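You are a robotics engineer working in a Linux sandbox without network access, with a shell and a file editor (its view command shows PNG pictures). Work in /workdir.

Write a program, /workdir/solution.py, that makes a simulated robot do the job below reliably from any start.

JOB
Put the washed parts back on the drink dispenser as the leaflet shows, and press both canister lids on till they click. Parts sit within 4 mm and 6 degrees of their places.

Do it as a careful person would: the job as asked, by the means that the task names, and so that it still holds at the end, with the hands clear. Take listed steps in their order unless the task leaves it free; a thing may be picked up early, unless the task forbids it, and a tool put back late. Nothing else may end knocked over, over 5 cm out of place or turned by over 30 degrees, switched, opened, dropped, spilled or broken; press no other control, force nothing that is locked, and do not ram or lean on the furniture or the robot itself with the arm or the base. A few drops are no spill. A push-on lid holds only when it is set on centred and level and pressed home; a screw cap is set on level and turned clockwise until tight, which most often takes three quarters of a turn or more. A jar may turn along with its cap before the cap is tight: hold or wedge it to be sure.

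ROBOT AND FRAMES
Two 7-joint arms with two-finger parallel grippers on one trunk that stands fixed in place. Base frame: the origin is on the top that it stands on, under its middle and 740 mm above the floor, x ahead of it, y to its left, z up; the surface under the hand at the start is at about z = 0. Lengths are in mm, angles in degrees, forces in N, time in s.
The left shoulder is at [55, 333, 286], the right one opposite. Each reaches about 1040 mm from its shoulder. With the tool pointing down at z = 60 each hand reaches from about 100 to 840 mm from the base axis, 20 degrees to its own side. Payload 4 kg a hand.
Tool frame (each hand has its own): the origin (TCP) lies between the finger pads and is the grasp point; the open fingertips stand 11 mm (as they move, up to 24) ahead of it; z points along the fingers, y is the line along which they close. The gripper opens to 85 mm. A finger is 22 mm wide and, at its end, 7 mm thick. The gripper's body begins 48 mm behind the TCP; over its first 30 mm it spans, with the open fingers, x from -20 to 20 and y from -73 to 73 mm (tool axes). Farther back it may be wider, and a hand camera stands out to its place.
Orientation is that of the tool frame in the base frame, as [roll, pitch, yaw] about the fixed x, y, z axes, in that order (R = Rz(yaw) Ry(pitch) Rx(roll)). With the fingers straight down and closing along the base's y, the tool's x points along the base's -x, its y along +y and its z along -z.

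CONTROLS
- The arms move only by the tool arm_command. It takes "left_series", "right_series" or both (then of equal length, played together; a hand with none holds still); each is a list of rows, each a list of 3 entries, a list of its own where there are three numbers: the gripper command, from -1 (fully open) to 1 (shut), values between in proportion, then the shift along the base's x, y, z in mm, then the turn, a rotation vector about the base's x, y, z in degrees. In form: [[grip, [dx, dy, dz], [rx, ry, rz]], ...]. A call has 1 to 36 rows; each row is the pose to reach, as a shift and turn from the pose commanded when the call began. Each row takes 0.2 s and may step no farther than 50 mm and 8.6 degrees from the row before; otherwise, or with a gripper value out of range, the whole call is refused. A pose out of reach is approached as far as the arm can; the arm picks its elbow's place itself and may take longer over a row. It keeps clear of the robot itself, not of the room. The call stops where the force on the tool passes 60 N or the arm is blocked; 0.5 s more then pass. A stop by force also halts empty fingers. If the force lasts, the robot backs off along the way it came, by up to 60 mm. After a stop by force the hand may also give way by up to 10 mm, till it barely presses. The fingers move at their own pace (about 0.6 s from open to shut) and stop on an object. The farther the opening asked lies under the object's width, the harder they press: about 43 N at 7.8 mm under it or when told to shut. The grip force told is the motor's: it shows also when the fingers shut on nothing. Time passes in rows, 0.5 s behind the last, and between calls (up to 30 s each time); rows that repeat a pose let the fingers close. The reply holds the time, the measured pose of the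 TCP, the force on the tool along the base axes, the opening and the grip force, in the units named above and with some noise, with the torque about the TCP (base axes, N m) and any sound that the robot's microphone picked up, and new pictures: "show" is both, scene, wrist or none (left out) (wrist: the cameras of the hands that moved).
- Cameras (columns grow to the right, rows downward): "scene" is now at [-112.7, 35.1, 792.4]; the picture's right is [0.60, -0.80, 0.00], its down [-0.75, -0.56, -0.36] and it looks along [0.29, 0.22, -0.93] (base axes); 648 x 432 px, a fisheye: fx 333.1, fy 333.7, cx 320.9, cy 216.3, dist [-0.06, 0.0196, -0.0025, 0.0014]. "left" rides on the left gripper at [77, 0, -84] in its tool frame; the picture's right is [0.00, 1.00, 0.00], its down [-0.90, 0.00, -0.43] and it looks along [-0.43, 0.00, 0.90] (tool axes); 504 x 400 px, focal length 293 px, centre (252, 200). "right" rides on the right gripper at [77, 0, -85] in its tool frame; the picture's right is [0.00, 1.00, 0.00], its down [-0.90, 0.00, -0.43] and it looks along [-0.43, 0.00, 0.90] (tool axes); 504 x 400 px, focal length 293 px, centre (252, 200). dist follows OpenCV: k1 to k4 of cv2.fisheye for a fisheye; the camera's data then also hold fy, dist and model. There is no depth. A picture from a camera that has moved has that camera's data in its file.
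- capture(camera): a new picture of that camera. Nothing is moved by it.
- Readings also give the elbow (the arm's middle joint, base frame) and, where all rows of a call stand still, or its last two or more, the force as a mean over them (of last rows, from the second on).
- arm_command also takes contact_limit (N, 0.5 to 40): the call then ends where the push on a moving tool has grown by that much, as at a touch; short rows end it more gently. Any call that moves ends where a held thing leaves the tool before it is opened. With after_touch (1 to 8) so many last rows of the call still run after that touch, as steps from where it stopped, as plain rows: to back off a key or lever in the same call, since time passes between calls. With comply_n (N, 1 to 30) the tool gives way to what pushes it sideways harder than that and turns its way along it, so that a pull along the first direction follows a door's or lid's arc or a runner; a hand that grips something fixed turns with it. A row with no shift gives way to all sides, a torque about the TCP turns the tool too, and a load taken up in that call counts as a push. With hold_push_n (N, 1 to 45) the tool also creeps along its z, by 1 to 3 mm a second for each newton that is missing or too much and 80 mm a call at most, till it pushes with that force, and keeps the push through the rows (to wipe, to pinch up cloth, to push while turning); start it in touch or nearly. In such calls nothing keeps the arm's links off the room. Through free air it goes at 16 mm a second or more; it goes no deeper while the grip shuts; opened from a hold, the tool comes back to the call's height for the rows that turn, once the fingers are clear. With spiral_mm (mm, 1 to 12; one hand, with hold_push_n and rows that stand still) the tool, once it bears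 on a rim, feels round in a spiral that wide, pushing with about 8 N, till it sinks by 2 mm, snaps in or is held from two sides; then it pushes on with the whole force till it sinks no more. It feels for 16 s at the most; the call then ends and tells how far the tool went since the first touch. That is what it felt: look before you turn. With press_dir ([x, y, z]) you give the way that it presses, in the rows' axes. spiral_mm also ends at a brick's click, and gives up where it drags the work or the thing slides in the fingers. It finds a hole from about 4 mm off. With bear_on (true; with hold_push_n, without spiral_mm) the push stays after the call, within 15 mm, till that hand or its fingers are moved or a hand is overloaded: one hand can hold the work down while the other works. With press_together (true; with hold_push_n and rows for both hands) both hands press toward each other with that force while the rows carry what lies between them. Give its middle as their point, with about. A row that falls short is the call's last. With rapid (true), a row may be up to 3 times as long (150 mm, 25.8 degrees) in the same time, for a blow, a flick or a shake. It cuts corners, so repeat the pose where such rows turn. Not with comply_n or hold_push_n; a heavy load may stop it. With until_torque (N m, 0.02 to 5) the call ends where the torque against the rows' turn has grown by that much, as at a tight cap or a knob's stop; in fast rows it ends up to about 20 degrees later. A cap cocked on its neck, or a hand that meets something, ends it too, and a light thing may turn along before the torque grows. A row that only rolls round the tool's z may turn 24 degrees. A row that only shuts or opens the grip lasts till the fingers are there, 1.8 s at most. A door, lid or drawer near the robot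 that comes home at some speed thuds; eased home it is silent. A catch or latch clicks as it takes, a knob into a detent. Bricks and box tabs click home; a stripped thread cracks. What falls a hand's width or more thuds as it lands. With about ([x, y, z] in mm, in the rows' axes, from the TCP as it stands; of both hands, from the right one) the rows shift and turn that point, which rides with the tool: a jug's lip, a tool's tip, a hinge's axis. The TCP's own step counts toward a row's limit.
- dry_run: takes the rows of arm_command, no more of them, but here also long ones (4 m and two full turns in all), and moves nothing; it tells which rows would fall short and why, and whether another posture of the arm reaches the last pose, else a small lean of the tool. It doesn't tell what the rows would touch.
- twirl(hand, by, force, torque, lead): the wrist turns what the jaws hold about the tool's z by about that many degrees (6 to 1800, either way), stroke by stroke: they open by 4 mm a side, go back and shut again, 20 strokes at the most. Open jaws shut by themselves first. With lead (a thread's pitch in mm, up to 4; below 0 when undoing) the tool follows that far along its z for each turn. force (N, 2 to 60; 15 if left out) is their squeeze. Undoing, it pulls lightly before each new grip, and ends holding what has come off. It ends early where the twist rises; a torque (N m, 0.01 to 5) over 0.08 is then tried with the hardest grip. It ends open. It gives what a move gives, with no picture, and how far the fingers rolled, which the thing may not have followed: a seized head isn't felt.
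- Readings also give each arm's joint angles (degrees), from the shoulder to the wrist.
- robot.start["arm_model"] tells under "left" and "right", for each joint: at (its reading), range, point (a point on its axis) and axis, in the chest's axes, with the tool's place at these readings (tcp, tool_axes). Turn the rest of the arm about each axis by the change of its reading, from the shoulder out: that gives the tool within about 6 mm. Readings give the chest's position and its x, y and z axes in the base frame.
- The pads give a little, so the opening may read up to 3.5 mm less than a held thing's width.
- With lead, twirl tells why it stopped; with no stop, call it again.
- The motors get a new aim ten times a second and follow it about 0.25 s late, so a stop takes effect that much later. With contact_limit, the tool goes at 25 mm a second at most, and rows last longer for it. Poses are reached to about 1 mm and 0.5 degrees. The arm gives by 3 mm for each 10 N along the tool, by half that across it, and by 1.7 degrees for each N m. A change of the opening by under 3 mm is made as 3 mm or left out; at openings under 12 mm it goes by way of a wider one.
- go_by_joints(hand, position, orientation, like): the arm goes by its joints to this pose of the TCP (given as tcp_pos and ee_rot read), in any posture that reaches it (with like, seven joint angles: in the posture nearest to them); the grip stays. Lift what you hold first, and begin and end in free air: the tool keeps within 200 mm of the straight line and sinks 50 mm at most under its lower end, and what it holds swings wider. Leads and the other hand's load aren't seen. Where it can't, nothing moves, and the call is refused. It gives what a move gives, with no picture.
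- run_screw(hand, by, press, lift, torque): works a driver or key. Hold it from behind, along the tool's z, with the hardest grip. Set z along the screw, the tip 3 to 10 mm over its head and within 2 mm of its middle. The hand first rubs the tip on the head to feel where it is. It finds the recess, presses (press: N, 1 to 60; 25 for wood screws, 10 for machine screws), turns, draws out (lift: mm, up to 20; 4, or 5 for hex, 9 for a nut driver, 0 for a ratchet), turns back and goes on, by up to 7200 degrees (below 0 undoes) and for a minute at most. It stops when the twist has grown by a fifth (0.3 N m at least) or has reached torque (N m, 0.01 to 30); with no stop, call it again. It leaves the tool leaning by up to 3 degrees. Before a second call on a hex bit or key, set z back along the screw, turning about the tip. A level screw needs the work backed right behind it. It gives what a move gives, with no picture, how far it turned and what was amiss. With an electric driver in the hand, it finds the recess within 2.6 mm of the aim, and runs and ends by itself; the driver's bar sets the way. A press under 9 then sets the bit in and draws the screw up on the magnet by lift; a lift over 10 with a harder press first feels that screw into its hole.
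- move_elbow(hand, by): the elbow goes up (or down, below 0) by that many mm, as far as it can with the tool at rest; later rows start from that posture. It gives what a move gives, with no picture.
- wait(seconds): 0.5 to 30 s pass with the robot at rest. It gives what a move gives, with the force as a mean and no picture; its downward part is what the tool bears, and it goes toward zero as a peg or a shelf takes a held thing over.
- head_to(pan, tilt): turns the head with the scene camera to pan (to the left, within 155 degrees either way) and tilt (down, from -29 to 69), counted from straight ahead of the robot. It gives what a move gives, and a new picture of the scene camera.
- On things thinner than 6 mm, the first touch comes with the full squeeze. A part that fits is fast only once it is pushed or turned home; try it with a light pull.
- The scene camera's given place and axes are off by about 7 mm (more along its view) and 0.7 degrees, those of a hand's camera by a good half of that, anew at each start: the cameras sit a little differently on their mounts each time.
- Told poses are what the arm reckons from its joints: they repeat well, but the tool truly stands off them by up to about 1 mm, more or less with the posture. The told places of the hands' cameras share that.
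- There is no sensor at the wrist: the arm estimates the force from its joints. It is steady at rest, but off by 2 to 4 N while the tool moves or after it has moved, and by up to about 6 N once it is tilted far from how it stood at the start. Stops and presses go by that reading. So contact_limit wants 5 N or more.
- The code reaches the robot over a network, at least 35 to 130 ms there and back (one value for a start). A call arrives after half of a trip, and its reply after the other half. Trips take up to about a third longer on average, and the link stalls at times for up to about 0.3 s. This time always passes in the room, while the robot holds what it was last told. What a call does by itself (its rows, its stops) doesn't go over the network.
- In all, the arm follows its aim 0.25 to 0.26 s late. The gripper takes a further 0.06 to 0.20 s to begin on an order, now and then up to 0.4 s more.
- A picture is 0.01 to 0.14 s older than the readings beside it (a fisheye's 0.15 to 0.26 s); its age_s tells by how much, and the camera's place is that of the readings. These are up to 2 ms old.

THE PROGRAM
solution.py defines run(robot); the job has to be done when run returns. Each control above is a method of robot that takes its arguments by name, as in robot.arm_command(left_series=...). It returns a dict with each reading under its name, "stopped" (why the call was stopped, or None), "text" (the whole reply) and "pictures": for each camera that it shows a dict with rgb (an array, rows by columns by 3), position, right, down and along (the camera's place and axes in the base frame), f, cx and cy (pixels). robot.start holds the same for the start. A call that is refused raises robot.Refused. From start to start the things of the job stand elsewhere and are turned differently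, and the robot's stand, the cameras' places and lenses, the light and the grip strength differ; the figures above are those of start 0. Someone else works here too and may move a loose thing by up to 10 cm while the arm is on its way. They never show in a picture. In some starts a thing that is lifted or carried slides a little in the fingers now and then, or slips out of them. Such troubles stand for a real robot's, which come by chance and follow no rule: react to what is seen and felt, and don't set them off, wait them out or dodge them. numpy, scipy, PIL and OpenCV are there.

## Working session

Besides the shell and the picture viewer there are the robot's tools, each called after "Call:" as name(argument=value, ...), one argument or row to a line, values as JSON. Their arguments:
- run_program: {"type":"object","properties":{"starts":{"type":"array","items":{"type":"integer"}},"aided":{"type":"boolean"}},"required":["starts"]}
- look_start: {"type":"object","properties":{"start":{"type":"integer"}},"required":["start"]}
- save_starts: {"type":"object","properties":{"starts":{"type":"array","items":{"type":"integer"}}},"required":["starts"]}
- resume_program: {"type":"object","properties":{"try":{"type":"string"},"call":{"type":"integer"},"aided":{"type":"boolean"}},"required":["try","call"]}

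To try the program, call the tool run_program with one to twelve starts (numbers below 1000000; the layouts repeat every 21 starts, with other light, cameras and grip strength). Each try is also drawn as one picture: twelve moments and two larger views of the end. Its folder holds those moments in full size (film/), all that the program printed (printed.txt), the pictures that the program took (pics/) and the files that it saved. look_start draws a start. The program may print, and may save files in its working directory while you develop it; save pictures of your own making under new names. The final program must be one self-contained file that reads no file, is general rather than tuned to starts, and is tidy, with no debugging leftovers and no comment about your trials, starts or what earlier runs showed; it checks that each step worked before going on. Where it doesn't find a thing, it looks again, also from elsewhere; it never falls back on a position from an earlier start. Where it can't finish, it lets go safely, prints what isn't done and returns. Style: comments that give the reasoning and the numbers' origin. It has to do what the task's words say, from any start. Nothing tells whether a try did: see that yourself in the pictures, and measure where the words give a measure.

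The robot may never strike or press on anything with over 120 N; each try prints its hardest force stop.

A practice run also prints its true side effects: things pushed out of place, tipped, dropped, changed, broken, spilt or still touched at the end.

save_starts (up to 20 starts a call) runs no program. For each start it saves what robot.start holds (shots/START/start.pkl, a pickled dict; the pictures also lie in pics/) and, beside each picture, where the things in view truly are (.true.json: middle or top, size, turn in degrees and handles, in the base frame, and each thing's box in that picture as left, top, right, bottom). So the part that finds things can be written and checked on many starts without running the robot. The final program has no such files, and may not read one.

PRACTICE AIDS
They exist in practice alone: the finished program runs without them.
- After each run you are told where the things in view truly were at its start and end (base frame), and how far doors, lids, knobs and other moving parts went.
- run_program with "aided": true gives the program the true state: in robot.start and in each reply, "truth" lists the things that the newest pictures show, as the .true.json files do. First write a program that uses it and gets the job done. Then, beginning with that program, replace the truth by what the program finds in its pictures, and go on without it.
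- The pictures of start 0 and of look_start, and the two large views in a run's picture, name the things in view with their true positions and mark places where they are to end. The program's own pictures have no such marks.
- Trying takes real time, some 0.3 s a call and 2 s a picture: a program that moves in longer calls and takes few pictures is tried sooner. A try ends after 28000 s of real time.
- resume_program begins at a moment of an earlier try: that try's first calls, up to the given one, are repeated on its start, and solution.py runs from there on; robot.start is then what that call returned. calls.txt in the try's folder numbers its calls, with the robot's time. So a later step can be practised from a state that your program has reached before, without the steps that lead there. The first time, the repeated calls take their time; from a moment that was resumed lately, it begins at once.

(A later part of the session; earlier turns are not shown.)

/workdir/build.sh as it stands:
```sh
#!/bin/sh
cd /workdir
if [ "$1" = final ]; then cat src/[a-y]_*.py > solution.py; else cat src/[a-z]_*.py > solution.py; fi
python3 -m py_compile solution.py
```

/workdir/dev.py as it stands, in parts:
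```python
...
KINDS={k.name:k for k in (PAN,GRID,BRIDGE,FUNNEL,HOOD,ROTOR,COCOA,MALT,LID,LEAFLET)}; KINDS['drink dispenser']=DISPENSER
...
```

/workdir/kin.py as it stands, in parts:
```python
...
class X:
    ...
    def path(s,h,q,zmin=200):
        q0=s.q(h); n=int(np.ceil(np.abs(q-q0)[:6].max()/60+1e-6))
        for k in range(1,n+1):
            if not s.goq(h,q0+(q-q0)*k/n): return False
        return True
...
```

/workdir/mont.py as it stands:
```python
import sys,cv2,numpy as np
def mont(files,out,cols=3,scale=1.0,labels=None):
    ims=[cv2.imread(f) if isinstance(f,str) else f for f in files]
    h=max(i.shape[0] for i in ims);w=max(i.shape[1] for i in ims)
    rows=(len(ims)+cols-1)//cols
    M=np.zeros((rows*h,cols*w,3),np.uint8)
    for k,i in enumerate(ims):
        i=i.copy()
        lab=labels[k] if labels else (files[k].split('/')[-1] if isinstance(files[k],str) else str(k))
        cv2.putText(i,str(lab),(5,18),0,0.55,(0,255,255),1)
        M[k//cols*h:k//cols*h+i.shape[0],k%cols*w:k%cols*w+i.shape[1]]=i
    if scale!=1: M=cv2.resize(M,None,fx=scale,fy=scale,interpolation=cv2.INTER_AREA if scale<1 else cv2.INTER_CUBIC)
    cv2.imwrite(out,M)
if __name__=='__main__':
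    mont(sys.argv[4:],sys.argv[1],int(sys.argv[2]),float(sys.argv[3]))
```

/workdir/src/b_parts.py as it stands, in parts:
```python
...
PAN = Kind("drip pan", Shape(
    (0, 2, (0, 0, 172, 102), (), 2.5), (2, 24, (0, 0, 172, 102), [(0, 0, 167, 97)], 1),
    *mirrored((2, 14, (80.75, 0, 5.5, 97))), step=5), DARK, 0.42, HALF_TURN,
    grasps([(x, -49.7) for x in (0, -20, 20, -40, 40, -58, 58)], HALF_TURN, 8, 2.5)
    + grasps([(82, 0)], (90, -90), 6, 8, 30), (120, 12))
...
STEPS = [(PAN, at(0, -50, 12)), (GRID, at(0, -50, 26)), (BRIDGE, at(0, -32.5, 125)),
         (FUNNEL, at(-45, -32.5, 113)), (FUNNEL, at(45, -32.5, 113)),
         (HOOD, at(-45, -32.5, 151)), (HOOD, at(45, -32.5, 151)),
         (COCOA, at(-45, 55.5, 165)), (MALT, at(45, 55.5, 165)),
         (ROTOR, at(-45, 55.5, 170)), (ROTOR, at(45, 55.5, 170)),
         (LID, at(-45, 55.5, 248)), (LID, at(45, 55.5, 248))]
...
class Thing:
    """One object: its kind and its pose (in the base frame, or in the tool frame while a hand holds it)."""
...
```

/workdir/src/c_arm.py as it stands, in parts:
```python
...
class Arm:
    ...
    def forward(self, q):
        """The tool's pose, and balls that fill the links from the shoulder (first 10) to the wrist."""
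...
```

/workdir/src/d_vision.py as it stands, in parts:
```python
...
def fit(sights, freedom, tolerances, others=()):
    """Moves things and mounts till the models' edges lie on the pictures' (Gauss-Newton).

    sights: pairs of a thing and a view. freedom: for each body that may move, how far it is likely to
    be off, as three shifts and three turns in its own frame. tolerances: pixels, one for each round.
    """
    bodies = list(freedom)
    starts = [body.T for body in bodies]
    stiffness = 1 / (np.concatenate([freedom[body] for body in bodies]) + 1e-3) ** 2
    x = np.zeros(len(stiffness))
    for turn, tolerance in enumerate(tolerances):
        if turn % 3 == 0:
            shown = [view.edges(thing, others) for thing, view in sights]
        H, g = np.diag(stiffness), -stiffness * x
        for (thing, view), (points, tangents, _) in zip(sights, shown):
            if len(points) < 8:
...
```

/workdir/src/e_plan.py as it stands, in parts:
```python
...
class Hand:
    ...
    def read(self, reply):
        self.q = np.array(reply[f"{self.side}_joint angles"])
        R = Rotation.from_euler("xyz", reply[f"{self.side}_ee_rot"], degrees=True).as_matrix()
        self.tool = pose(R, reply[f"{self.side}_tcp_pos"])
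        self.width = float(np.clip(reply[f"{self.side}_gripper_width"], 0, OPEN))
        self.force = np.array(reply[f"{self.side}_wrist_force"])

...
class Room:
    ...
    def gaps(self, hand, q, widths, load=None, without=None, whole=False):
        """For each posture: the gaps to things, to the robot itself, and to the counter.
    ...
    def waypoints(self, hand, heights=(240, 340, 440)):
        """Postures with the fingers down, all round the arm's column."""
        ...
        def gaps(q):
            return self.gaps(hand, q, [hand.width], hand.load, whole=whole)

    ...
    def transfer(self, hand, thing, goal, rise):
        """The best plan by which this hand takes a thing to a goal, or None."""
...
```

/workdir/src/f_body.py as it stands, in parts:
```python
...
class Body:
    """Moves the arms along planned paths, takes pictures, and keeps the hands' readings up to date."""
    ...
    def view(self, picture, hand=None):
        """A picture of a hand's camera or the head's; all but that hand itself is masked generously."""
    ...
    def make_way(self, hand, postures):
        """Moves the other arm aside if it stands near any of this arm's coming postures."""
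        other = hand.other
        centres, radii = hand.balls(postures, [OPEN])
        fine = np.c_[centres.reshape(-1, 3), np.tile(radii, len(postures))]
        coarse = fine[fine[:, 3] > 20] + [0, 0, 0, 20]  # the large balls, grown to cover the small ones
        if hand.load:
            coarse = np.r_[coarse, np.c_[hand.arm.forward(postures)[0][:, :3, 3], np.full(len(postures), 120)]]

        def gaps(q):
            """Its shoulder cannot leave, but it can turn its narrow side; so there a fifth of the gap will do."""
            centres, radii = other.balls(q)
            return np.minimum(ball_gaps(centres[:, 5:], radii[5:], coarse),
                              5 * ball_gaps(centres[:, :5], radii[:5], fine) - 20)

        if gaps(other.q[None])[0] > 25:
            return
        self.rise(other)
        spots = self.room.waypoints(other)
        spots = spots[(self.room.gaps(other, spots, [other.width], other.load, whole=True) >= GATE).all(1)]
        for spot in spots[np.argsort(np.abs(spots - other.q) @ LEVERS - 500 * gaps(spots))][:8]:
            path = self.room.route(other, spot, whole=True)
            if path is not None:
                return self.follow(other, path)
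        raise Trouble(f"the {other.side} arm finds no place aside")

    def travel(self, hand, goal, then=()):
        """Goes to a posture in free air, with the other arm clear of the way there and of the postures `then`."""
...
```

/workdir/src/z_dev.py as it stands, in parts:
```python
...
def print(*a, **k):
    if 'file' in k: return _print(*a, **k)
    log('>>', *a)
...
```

Call:
run_program(
  starts=[2],
  aided=true,
)

```text
start 2: the program crashed; ended at 215 s after 35 calls; force stops 0; side effects: drip pan is still touched; picture: runs/016_start2/film.png
truly, at the start (base frame, mm): drip pan middle [203.0, -80.0, 12.0], turned -31.0 degrees; cup grid middle [190.0, 132.0, 11.0], turned 16.0 degrees; bowl bridge middle [452.0, 263.0, 13.0], turned -91.0 degrees; mixing funnel middle [406.0, 551.0, 23.0], turned -13.0 degrees; steam hood middle [-11.0, 677.0, 10.0], turned 98.0 degrees; cocoa canister middle [238.0, 522.0, 45.0], turned -81.0 degrees; powder rotor middle [495.0, 695.0, 37.0], turned 25.0 degrees; mixing funnel middle [185.0, 864.0, 23.0], turned 88.0 degrees; steam hood middle [-9.0, 412.0, 10.0], turned 83.0 degrees; malt canister middle [285.0, 641.0, 45.0], turned -103.0 degrees; powder rotor middle [360.0, 794.0, 37.0], turned 58.0 degrees; canister lid middle [456.0, 65.0, 10.0], turned 68.0 degrees; canister lid middle [371.0, -51.0, 10.0], turned 49.0 degrees; drink dispenser middle [270.0, 350.0, 87.0], turned -90.0 degrees; leaflet middle [644.0, 18.0, 133.0], turned -92.0 degrees
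truly, at the end (base frame, mm): drip pan middle [270.0, -102.0, 125.0], turned -45.0 degrees; cup grid middle [190.0, 132.0, 11.0], turned 16.0 degrees; bowl bridge middle [452.0, 263.0, 13.0], turned -91.0 degrees; mixing funnel middle [406.0, 551.0, 23.0], turned -13.0 degrees; steam hood middle [-11.0, 677.0, 10.0], turned 98.0 degrees; cocoa canister middle [238.0, 522.0, 45.0], turned -81.0 degrees; powder rotor middle [495.0, 695.0, 37.0], turned 25.0 degrees; mixing funnel middle [185.0, 864.0, 23.0], turned 88.0 degrees; steam hood middle [-9.0, 412.0, 10.0], turned 83.0 degrees; malt canister middle [285.0, 641.0, 45.0], turned -103.0 degrees; powder rotor middle [360.0, 794.0, 37.0], turned 58.0 degrees; canister lid middle [456.0, 65.0, 10.0], turned 68.0 degrees; canister lid middle [371.0, -51.0, 10.0], turned 49.0 degrees; tiffin lid middle [315.0, -298.0, 10.0], turned -90.0 degrees; leaflet middle [644.0, 18.0, 133.0], turned -92.0 degrees; medium tiffin tin middle [213.0, -395.0, 24.0], turned -90.0 degrees
Traceback (most recent call last):
  File "solution.py", line 1519, in run
    _run(Spy(robot))
    ~~~~^^^^^^^^^^^^
  File "solution.py", line 1459, in run
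    if not job.step(kind, seat):
           ~~~~~~~~^^^^^^^^^^^^
  File "solution.py", line 1436, in step
    self.set_aside(hand)
    ~~~~~~~~~~~~~~^^^^^^
  File "solution.py", line 1368, in set_aside
    self.deliver(hand, way, lambda: place).T = place
    ~~~~~~~~~~~~^^^^^^^^^^^^^^^^^^^^^^^^^^
  File "solution.py", line 1351, in deliver
    if self.lower(hand, way, goal, beneath, stages):
       ~~~~~~~~~~^^^^^^^^^^^^^^^^^^^^^^^^^^^^^^^^^^
  File "solution.py", line 1324, in lower
    self.measure(hand, beneath)
    ~~~~~~~~~~~~^^^^^^^^^^^^^^^
  File "solution.py", line 1508, in g
    t0 = time.time(); r = f(self, *a, **k); after(self, r, time.time() - t0, *a); return r
                          ~^^^^^^^^^^^^^^^
  File "solution.py", line 1303, in measure
    fit([(thing, view) for thing in beneath], {thing: [1, 1, 0, 0, 0, 0.3] for thing in beneath},
    ~~~^^^^^^^^^^^^^^^^^^^^^^^^^^^^^^^^^^^^^^^^^^^^^^^^^^^^^^^^^^^^^^^^^^^^^^^^^^^^^^^^^^^^^^^^^^
  File "solution.py", line 572, in fit
    stiffness = 1 / (np.concatenate([freedom[body] for body in bodies]) + 1e-3) ** 2
                     ~~~~~~~~~~~~~~^^^^^^^^^^^^^^^^^^^^^^^^^^^^^^^^^^^^
ValueError: need at least one array to concatenate
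```

```bash
cd /workdir; cut -c1-420 runs/016_start2/log.txt | grep -v "^sightings" | tail -75
```

```text
  view 0 left [279.7 484.7 460.4]
  view 1 right [294.1  63.8 494.6]
  view 2 scene [-89.4  43.5 816.6]
  #1 31s t=26.9 go_by_joints hand=left position=[315.8 588.1 346.6] orientation=[-179.5   -0.5   85.6] like=[-37.2   7.    8.9  91.7  -0.4  81.3 -39.5] -> [316.1 588.1 346.4] q [-36.   7.  10.  92.  -1.  81. -39.] w 85.3 F [-1.5 -2.6 -0.7] 
  #2 34s t=33.3 go_by_joints hand=left position=[237.2 677.4 315. ] orientation=[180.    0.   -8.8] like=[-63.2  11.6   0.   92.    0.   76.5  72. ] -> [236.7 677.8 314.9] q [-63.  12.   1.  92.  -0.  76.  72.] w 85.3 F [ 0.4 -1.6  0.8] 
  #3 36s t=None capture camera=left 
  view 3 left [320.8 667.  397.3]
  #4 47s t=42.5 go_by_joints hand=right position=[474.3 -30.  370.5] orientation=[-179.3   -0.4  168.9] like=[ 44.   28.8  15.9  57.1  -7.4  95.7 138.3] -> [473.9 -30.5 370.5] q [ 44.  29.  15.  57.  -7.  96. 138.] w 85.3 F [ 0.3  0.9 -0.1] 
  #5 48s t=44.4 go_by_joints hand=right position=[ 545.6 -143.7  340. ] orientation=[-180.     0.   159.2] like=[ 20.9  29.3   0.   61.4   0.   89.4 138.3] -> [ 545.5 -143.5  339.9] q [ 20.  29.  -2.  61.   1.  89. 138.] w 85.3 F [ 0.8 -0.6 -0.1] 
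  #6 49s t=47.5 go_by_joints hand=left position=[424.4 469.7 315.2] orientation=[-180.    -0.1   -2.8] like=[-20.9  11.5   0.4  92.   -0.1  76.4  24.1] -> [424.3 469.2 315. ] q [-22.  12.  -2.  92.   1.  77.  24.] w 85.3 F [ 0.2  0.5 -0.1] 
  #7 51s t=50.8 go_by_joints hand=left position=[424.3 190.1 315.1] orientation=[180.   -0.    3.2] like=[ 21.   11.5   0.2  92.   -0.   76.4 -24. ] -> [424.2 189.8 314.7] q [ 20.  12.  -2.  92.   1.  76. -24.] w 85.3 F [-0.7 -0.6  0.2] 
  #8 53s t=54.0 go_by_joints hand=left position=[237.2 -17.6 315. ] orientation=[180.    0.    9.2] like=[ 62.8  11.6   0.   92.    0.   76.5 -72. ] -> [237.2 -17.9 315. ] q [ 59.  12.  -4.  92.   1.  77. -73.] w 85.3 F [-0.7 -0.1 -0.3] 
  #9 54s t=None capture camera=left 
  view 4 left [320.3  -2.9 397.2]
  #10 65s t=63.6 go_by_joints hand=left position=[100.9 -58.  340. ] orientation=[180.   0. -11.] like=[ 83.8  10.9   0.   88.2   0.   80.9 -72.8] -> [100.6 -57.8 339.9] q [ 83.  11.  -1.  88.   0.  81. -73.] w 85.3 F [ 1.8 -0.4 -1. ] 
  #11 66s t=65.5 go_by_joints hand=right position=[446.5  17.8 390. ] orientation=[ 180.     0.  -174.1] like=[ 41.9  29.9   0.   51.2   0.   98.9 144. ] -> [446.6  18.1 390.7] q [ 41.  30.  -3.  51.   2.  99. 143.] w 85.3 F [ 1.2 -0.2 -0.7] 
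  #12 67s t=None capture camera=right 
  view 5 right [368.8  11.8 470.7]
  #13 81s t=76.7 go_by_joints hand=right position=[ 545.6 -143.7  340. ] orientation=[180.   0. 164.] like=[ 20.9  29.3   0.   61.4   0.   89.4 143.1] -> [ 545.8 -144.4  339.6] q [ 22.  29.   2.  61.  -1.  90. 144.] w 85.3 F [0.2 0.9 0.5] 
  #14 82s t=79.3 go_by_joints hand=left position=[350.4  68.7 331.5] orientation=[179.9  -0.2  54.8] like=[ 41.5  11.1  -0.5  89.5   0.3  79.4 -96.9] -> [350.2  68.9 331.2] q [ 42.  11.   0.  90.   0.  79. -96.] w 85.3 F [-1.2 -2.2 -0.4] 
  #15 83s t=81.9 go_by_joints hand=left position=[450.4 330.  323.3] orientation=[179.9  -0.1 120.5] like=[  -0.4   11.3   -0.3   90.7    0.1   77.9 -120.4] -> [450.9 330.6 323.1] q [   1.   11.    2.   91.   -0.   78. -120.] w 85.3 F [-0.8 -2.9 -0.4] 
  #16 85s t=84.5 go_by_joints hand=left position=[349.9 590.9 315. ] orientation=[ 180.     0.  -173.8] like=[ -42.2   11.6    0.    92.     0.    76.5 -144. ] -> [349.3 591.  314.6] q [ -40.   12.    3.   92.   -1.   76. -144.] w 85.3 F [ 0.7 -0.4  0.6] 
  #17 85s t=None capture camera=left 
  view 6 left [267.7 577.7 397.3]
  #18 101s t=103.8 go_by_joints hand=left position=[182.7 570.5 315. ] orientation=[-180.    -0.    -8.7] like=[-63.3  -4.6   0.  109.5   0.   75.1  72. ] -> [182.9 570.6 314.8] q [-64.  -5.  -0. 110.   0.  75.  72.] w 85.3 F [0.7 0.6 0.9] 
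  #19 102s t=None capture camera=left 
  view 7 left [266.7 560.  397.2]
  #20 117s t=122.7 go_by_joints hand=right position=[237.2  17.4 315. ] orientation=[180.    0.   -9.2] like=[ 62.8  11.6   0.   92.    0.   76.5 -72. ] -> [237.7  17.4 315.4] q [ 62.  12.  -2.  92.   0.  76. -72.] w 85.3 F [ 0.6 -0.2  0.1] 
  #21 117s t=None capture camera=right 
  view 8 right [314.3   1.8 396. ]
  #22 132s t=141.8 go_by_joints hand=left position=[446.5 677.8 315. ] orientation=[-180.     0.  -173.8] like=[ -42.2   29.4    0.    65.6    0.    84.9 -144. ] -> [447.  677.7 315.3] q [ -41.   30.    2.   65.   -1.   85. -143.] w 85.3 F [-0.9  0.   0.2] 
  #23 133s t=None capture camera=left 
  view 9 left [365.  665.6 398. ]
  #24 143s t=150.6 go_by_joints hand=right position=[100.9  57.8 315. ] orientation=[180.    0.   11.8] like=[ 83.8  11.6   0.   92.    0.   76.5 -72. ] -> [100.8  57.9 314.6] q [ 82.  12.  -2.  92.   0.  77. -72.] w 85.3 F [0.8 0.2 0.1] 
  #25 144s t=None capture camera=right 
  view 10 right [177.9  71.6 394.9]
  #26 162s t=172.4 go_by_joints hand=left position=[296.2 793.2 390. ] orientation=[180.    0.  -80.8] like=[-63.2  29.8   0.   51.3   0.   98.9 144. ] -> [296.5 793.  390.2] q [-64.  30.  -1.  51.   0.  99. 144.] w 85.3 F [ 0.  -0.2 -0.6] 
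  #27 162s t=None capture camera=left 
  view 11 left [313.  709.9 472.6]
leaflet 0.09693809489697272 [630.   16.8 134.8]
FOUND 
   dispenser [270.  348.7   0. ] -90.1 
   cup grid [188.7 131.4   0. ] 16.2 
   malt canister [311.7 633.7  -0. ] -103.4 
   canister lid [370.7 -52.1  -0. ] 49.1 
   mixing funnel [406.8 550.1  -0. ] -0.0 
   canister lid [455.9  62.9   0. ] 67.4 
   mixing funnel [185.2 863.4   0. ] -0.0 
   steam hood [ -9.4 410.5  -0. ] 0.0 
   cocoa canister [264.7 524.9  -0. ] -81.0 
   steam hood [-11.7 675.5   0. ] 0.0 
   powder rotor [495.4 693.3  -0. ] 25.2 
   bowl bridge [452.7 261.1  -0. ] 88.4 
   powder rotor [360.6 793.   -0. ] 58.0 
   drip pan [201.2 -80.6  -0. ] 148.5 
   leaflet [625.4  15.6 135.8] -91.0 [-2.0, -7.39, -1.03, -0.27, -0.46, 0.15] [2.01, -2.84, 3.84, -0.1, -0.0, -0.47]
PLAN 0.7s ('right', 'drip pan', 58, [-55.2, -49.7,  34.1], [-0.21, 0.0, -0.98], [  61.5,   34.1,    0. ,  127.2,   32.6,   22.7, -123.6], [80.5, 65.9,  0. , 44.4, -2.3, 57.9, 10.4])
  #28 176s t=183.3 go_by_joints hand=right position=[274.3 -67.1 148.1] orientation=[-180.   -12.   -31.5] like=[  61.5   17.8    0.   120.8   17.6   43.5 -106.1] -> [274.6 -67.8 147.9] q [  62.   18.    0.  121.   17.   43. -105.] w 85.3 F [ 0.5  0.7 -0.1] 
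  #29 178s t=185.3 arm_command right_series=4 rows to 0.48 [0. 0. 0.] [0. 0. 0.] -> [274.5 -67.4 148.1] q [  62.   18.    1.  121.   17.   43. -106.] w 21.9 F [ 1.7  0.6 -0.2] 
  #30 178s t=None capture camera=right 
  view 12 right [ 324.5 -100.3  243. ]
refresh 0.2s True drip pan [202.  -79.9  -0. ] [0.65, 0.73] ([-1. ,  0.1, -0. , -0.3], 0)
  #31 181s t=191.1 arm_command right_series=11 rows to 0.48 [   0.5    1.3 -114. ] [ 0.  -0.1  0.1] contact_limit=8 -> [274.8 -66.5  33.5] q [  66.   34.    7.  127.   23.   21. -114.] w 21.9 F [0.9 0.  0.8] 
  #32 182s t=192.9 arm_command right_series=4 rows to 1.00 [0. 0. 0.] [0. 0. 0.] -> [274.8 -66.4  33.7] q [  67.   34.    7.  127.   23.   21. -114.] w 2.7 F [-0.2  0.1  0.2] 
  #33 185s t=195.5 arm_command right_series=10 rows to 1.00 [  0.2   0.3 114.4] [ 0.  -0.   0.1] -> [274.7 -65.6 148.4] q [  62.   18.   -0.  121.   18.   43. -106.] w 2.7 F [-0.1  0.4 -0.9] 
>> the left arm finds no place aside
  #34 218s t=214.4 go_by_joints hand=right position=[ 343.5 -105.4  147.7] orientation=[180.  -12.  -45.2] like=[  48.4   20.3    0.   116.7   17.1   45.  -105.9] -> [ 343.5 -105.5  147.4] q [  49.   20.    1.  117.   17.   45. -105.] w 2.7 F [-0.5 -1.1 -1. ] 
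  #35 220s t=None capture camera=right 
  view 13 right [ 384.3 -149.8  242.2]
```

```bash
cd /workdir; cat >> dev.py <<'E'
def load_state(run,n):
    """A Body-like state from a saved view."""
    f=glob.glob(f'/workdir/runs/{run}*/v{n:03d}.pkl')[0]; d=pickle.load(open(f,'rb')); st=pickle.load(open(os.path.dirname(f)+'/start.pkl','rb'))
    b=Body(type('R',(),dict(start=st))); b.room.floor=0
    for name,T,seat in d['things']: t=Thing(KINDS[name],T); t.seat=seat; b.room.things.append(t)
    b.room.dispenser=b.room.things[0]
    for h,(side,q,tool,w,load) in zip(b.hands,d['hands']):
        h.q,h.tool,h.width=q,tool,w
        if load: h.load=Thing(KINDS[load[0]],load[1]); h.grasped=w
    return b
E
cat > /tmp/t14.py <<'E'
__import__('sys').path.insert(0,'/workdir')
from dev import *
b=load_state('016',12); L,R=b.hands; room=b.room
pan=[t for t in room.things if t.kind is PAN][0]
p=room.transfer(R,pan,room.dispenser.T@STEPS[0][1],120); room.things.remove(pan); R.load=Thing(PAN,inv(p.grasp.tool)); R.width=2.7
_r=room.route
def route(h,goal,whole):
    t0=time.time(); r=_r(h,goal,whole); print(h.side,goal,h.arm.forward(goal)[0][:3,3],room.gaps(h,np.array([h.q,goal]),[h.width],h.load,whole=whole).tolist(),r is not None and len(r),time.time()-t0); return r
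room.route=route
b.follow=lambda h,path:print('follow',h.side,path)
b.travel(R,p.put.joints[-1],p.put.joints)
E
python3 /tmp/t14.py
```

```text
right [80.3 61.7  0.  15.9 -2.  90.5  9.4] [173.  402.6 249.4] [[40.0, 40.0, 114.07323243786395], [40.0, 22.333758168813404, 215.27998566794585]] 2 0.08861470222473145
left [146.8  29.2   0.   61.4   0.   89.4 143.8] [-376.    46.7  340. ] [[40.0, 40.0, 378.87439441352825], [40.0, 40.0, 328.81844276171336]] False 2.210594654083252
left [146.8  32.3   0.   37.7   0.  110.1 143.8] [-376.    46.7  440. ] [[40.0, 40.0, 378.87439441352825], [40.0, 23.45658265291422, 428.81844276171313]] False 2.210747718811035
left [146.8  31.6   0.   76.    0.   72.4 143.8] [-376.    46.7  240. ] [[40.0, 40.0, 378.87439441352825], [40.0, 40.0, 228.8184427617132]] False 2.274991273880005
left [146.8  15.1   0.  101.8   0.   63.  143.8] [-267.   117.5  240. ] [[40.0, 40.0, 378.87439441352825], [40.0, 40.0, 228.81844276171344]] False 2.2756223678588867
left [167.8  29.2   0.   61.4   0.   89.4 143.8] [-448.5  221.8  340. ] [[40.0, 40.0, 378.87439441352825], [40.0, 40.0, 328.81844276171336]] False 2.0250868797302246
left [167.8  32.3   0.   37.7   0.  110.1 143.8] [-448.5  221.8  440. ] [[40.0, 40.0, 378.87439441352825], [40.0, 40.0, 428.81844276171313]] False 2.096637010574341
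left [167.8  31.6   0.   76.    0.   72.4 143.8] [-448.5  221.8  240. ] [[40.0, 40.0, 378.87439441352825], [40.0, 40.0, 228.8184427617132]] False 2.0823869705200195
left [167.8  10.9   0.   69.9   0.   99.2 143.8] [-321.4  248.8  440. ] [[40.0, 40.0, 378.87439441352825], [40.0, 40.0, 428.81844276171324]] False 1.8776021003723145Traceback (most recent call last):
  File "/tmp/t14.py", line 11, in <module>
    b.travel(R,p.put.joints[-1],p.put.joints)
    ~~~~~~~~^^^^^^^^^^^^^^^^^^^^^^^^^^^^^^^^^
  File "<string>", line 1013, in travel
  File "<string>", line 1005, in make_way
dev.Trouble: the left arm finds no place aside
```

```bash
cd /workdir; python3 - <<'E'
def sub(f,a,b):
    s=open(f).read(); assert s.count(a)==1,(f,a,s.count(a)); open(f,'w').write(s.replace(a,b))
sub('src/f_body.py','''        spots = self.room.waypoints(other)
''','''        spots = self.room.waypoints(other)
        spots = spots[spots[:, 0] * np.sign(other.arm.shoulder[1]) < 50]  # not past the head's post
''')
sub('src/d_vision.py','''    bodies = list(freedom)
''','''    if not sights:
        return
    bodies = list(freedom)
''')
E
python3 /tmp/t14.py; ./build.sh
```

```text
right [80.3 61.7  0.  15.9 -2.  90.5  9.4] [173.  402.6 249.4] [[40.0, 40.0, 114.07323243786395], [40.0, 22.333758168813404, 215.27998566794585]] 2 0.07477259635925293
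left [-168.2   29.2    0.    61.4    0.    89.4  143.8] [-448.5  438.   340. ] [[40.0, 40.0, 378.87439441352825], [40.0, 40.0, 328.81844276171336]] 1 0.007437944412231445
follow left [[-168.2   29.2    0.    61.4    0.    89.4  143.8]]
follow right [[  62.9   31.6    0.    76.     0.    72.4 -105.5]
 [  80.3   61.7    0.    15.9   -2.    90.5    9.4]]
```

Call:
run_program(
  starts=[2,12],
  aided=true,
)

```text
start 2: the program ran to its end; ended at 542 s after 244 calls; force stops 0; side effects: none; picture: runs/017_start2/film.png
truly, at the start (base frame, mm): drip pan middle [203.0, -80.0, 12.0], turned -31.0 degrees; cup grid middle [190.0, 132.0, 11.0], turned 16.0 degrees; bowl bridge middle [452.0, 263.0, 13.0], turned -91.0 degrees; mixing funnel middle [406.0, 551.0, 23.0], turned -13.0 degrees; steam hood middle [-11.0, 677.0, 10.0], turned 98.0 degrees; cocoa canister middle [238.0, 522.0, 45.0], turned -81.0 degrees; powder rotor middle [495.0, 695.0, 37.0], turned 25.0 degrees; mixing funnel middle [185.0, 864.0, 23.0], turned 88.0 degrees; steam hood middle [-9.0, 412.0, 10.0], turned 83.0 degrees; malt canister middle [285.0, 641.0, 45.0], turned -103.0 degrees; powder rotor middle [360.0, 794.0, 37.0], turned 58.0 degrees; canister lid middle [456.0, 65.0, 10.0], turned 68.0 degrees; canister lid middle [371.0, -51.0, 10.0], turned 49.0 degrees; drink dispenser middle [270.0, 350.0, 87.0], turned -90.0 degrees; leaflet middle [644.0, 18.0, 133.0], turned -92.0 degrees
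truly, at the end (base frame, mm): drip pan middle [220.0, 350.0, 24.0], turned 89.0 degrees; cup grid middle [219.0, 352.0, 38.0], turned 89.0 degrees; bowl bridge middle [238.0, 349.0, 138.0], turned -90.0 degrees; mixing funnel middle [239.0, 393.0, 136.0], turned -33.0 degrees; steam hood middle [239.0, 391.0, 161.0], turned -34.0 degrees; cocoa canister middle [238.0, 522.0, 45.0], turned -81.0 degrees; powder rotor middle [495.0, 695.0, 37.0], turned 25.0 degrees; mixing funnel middle [239.0, 302.0, 136.0], turned 13.0 degrees; steam hood middle [222.0, 157.0, 10.0], turned -162.0 degrees; malt canister middle [285.0, 641.0, 45.0], turned -103.0 degrees; powder rotor middle [360.0, 794.0, 37.0], turned 58.0 degrees; canister lid middle [456.0, 65.0, 10.0], turned 68.0 degrees; canister lid middle [371.0, -51.0, 10.0], turned 49.0 degrees; drink dispenser middle [270.0, 350.0, 87.0], turned -90.0 degrees; tiffin lid middle [315.0, -298.0, 10.0], turned -90.0 degrees; leaflet middle [644.0, 18.0, 133.0], turned -92.0 degrees

start 12: the program ran to its end; ended at 721 s after 361 calls; force stops 0; side effects: none; picture: runs/017_start12/film.png
truly, at the start (base frame, mm): drip pan middle [208.0, 137.0, 12.0], turned 60.0 degrees; cup grid middle [131.0, -70.0, 11.0], turned -77.0 degrees; bowl bridge middle [285.0, 296.0, 13.0], turned 2.0 degrees; mixing funnel middle [524.0, 783.0, 23.0], turned -24.0 degrees; steam hood middle [72.0, 661.0, 10.0], turned -80.0 degrees; cocoa canister middle [242.0, 665.0, 45.0], turned -92.0 degrees; powder rotor middle [318.0, 853.0, 37.0], turned -163.0 degrees; mixing funnel middle [491.0, 636.0, 23.0], turned -57.0 degrees; steam hood middle [277.0, 937.0, 10.0], turned 30.0 degrees; malt canister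 middle [236.0, 758.0, 45.0], turned -78.0 degrees; powder rotor middle [425.0, 746.0, 37.0], turned -88.0 degrees; canister lid middle [399.0, -10.0, 10.0], turned 26.0 degrees; canister lid middle [426.0, 146.0, 10.0], turned -105.0 degrees; leaflet middle [603.0, 149.0, 133.0], turned -92.0 degrees; tiffin lid middle [315.0, -148.0, 10.0], turned -90.0 degrees
truly, at the end (base frame, mm): drip pan middle [220.0, 502.0, 24.0], turned -90.0 degrees; cup grid middle [219.0, 501.0, 38.0], turned 90.0 degrees; bowl bridge middle [237.0, 501.0, 138.0], turned 90.0 degrees; mixing funnel middle [238.0, 546.0, 136.0], turned -9.0 degrees; steam hood middle [237.0, 455.0, 161.0], turned -125.0 degrees; cocoa canister middle [297.0, 546.0, 210.0], turned -90.0 degrees; mixing funnel middle [237.0, 456.0, 136.0], turned -72.0 degrees; steam hood middle [238.0, 547.0, 161.0], turned 30.0 degrees; malt canister middle [297.0, 455.0, 210.0], turned -90.0 degrees; canister lid middle [324.0, 455.0, 258.0], turned 90.0 degrees; canister lid middle [324.0, 546.0, 258.0], turned 90.0 degrees; drink dispenser middle [270.0, 500.0, 87.0], turned -90.0 degrees
```

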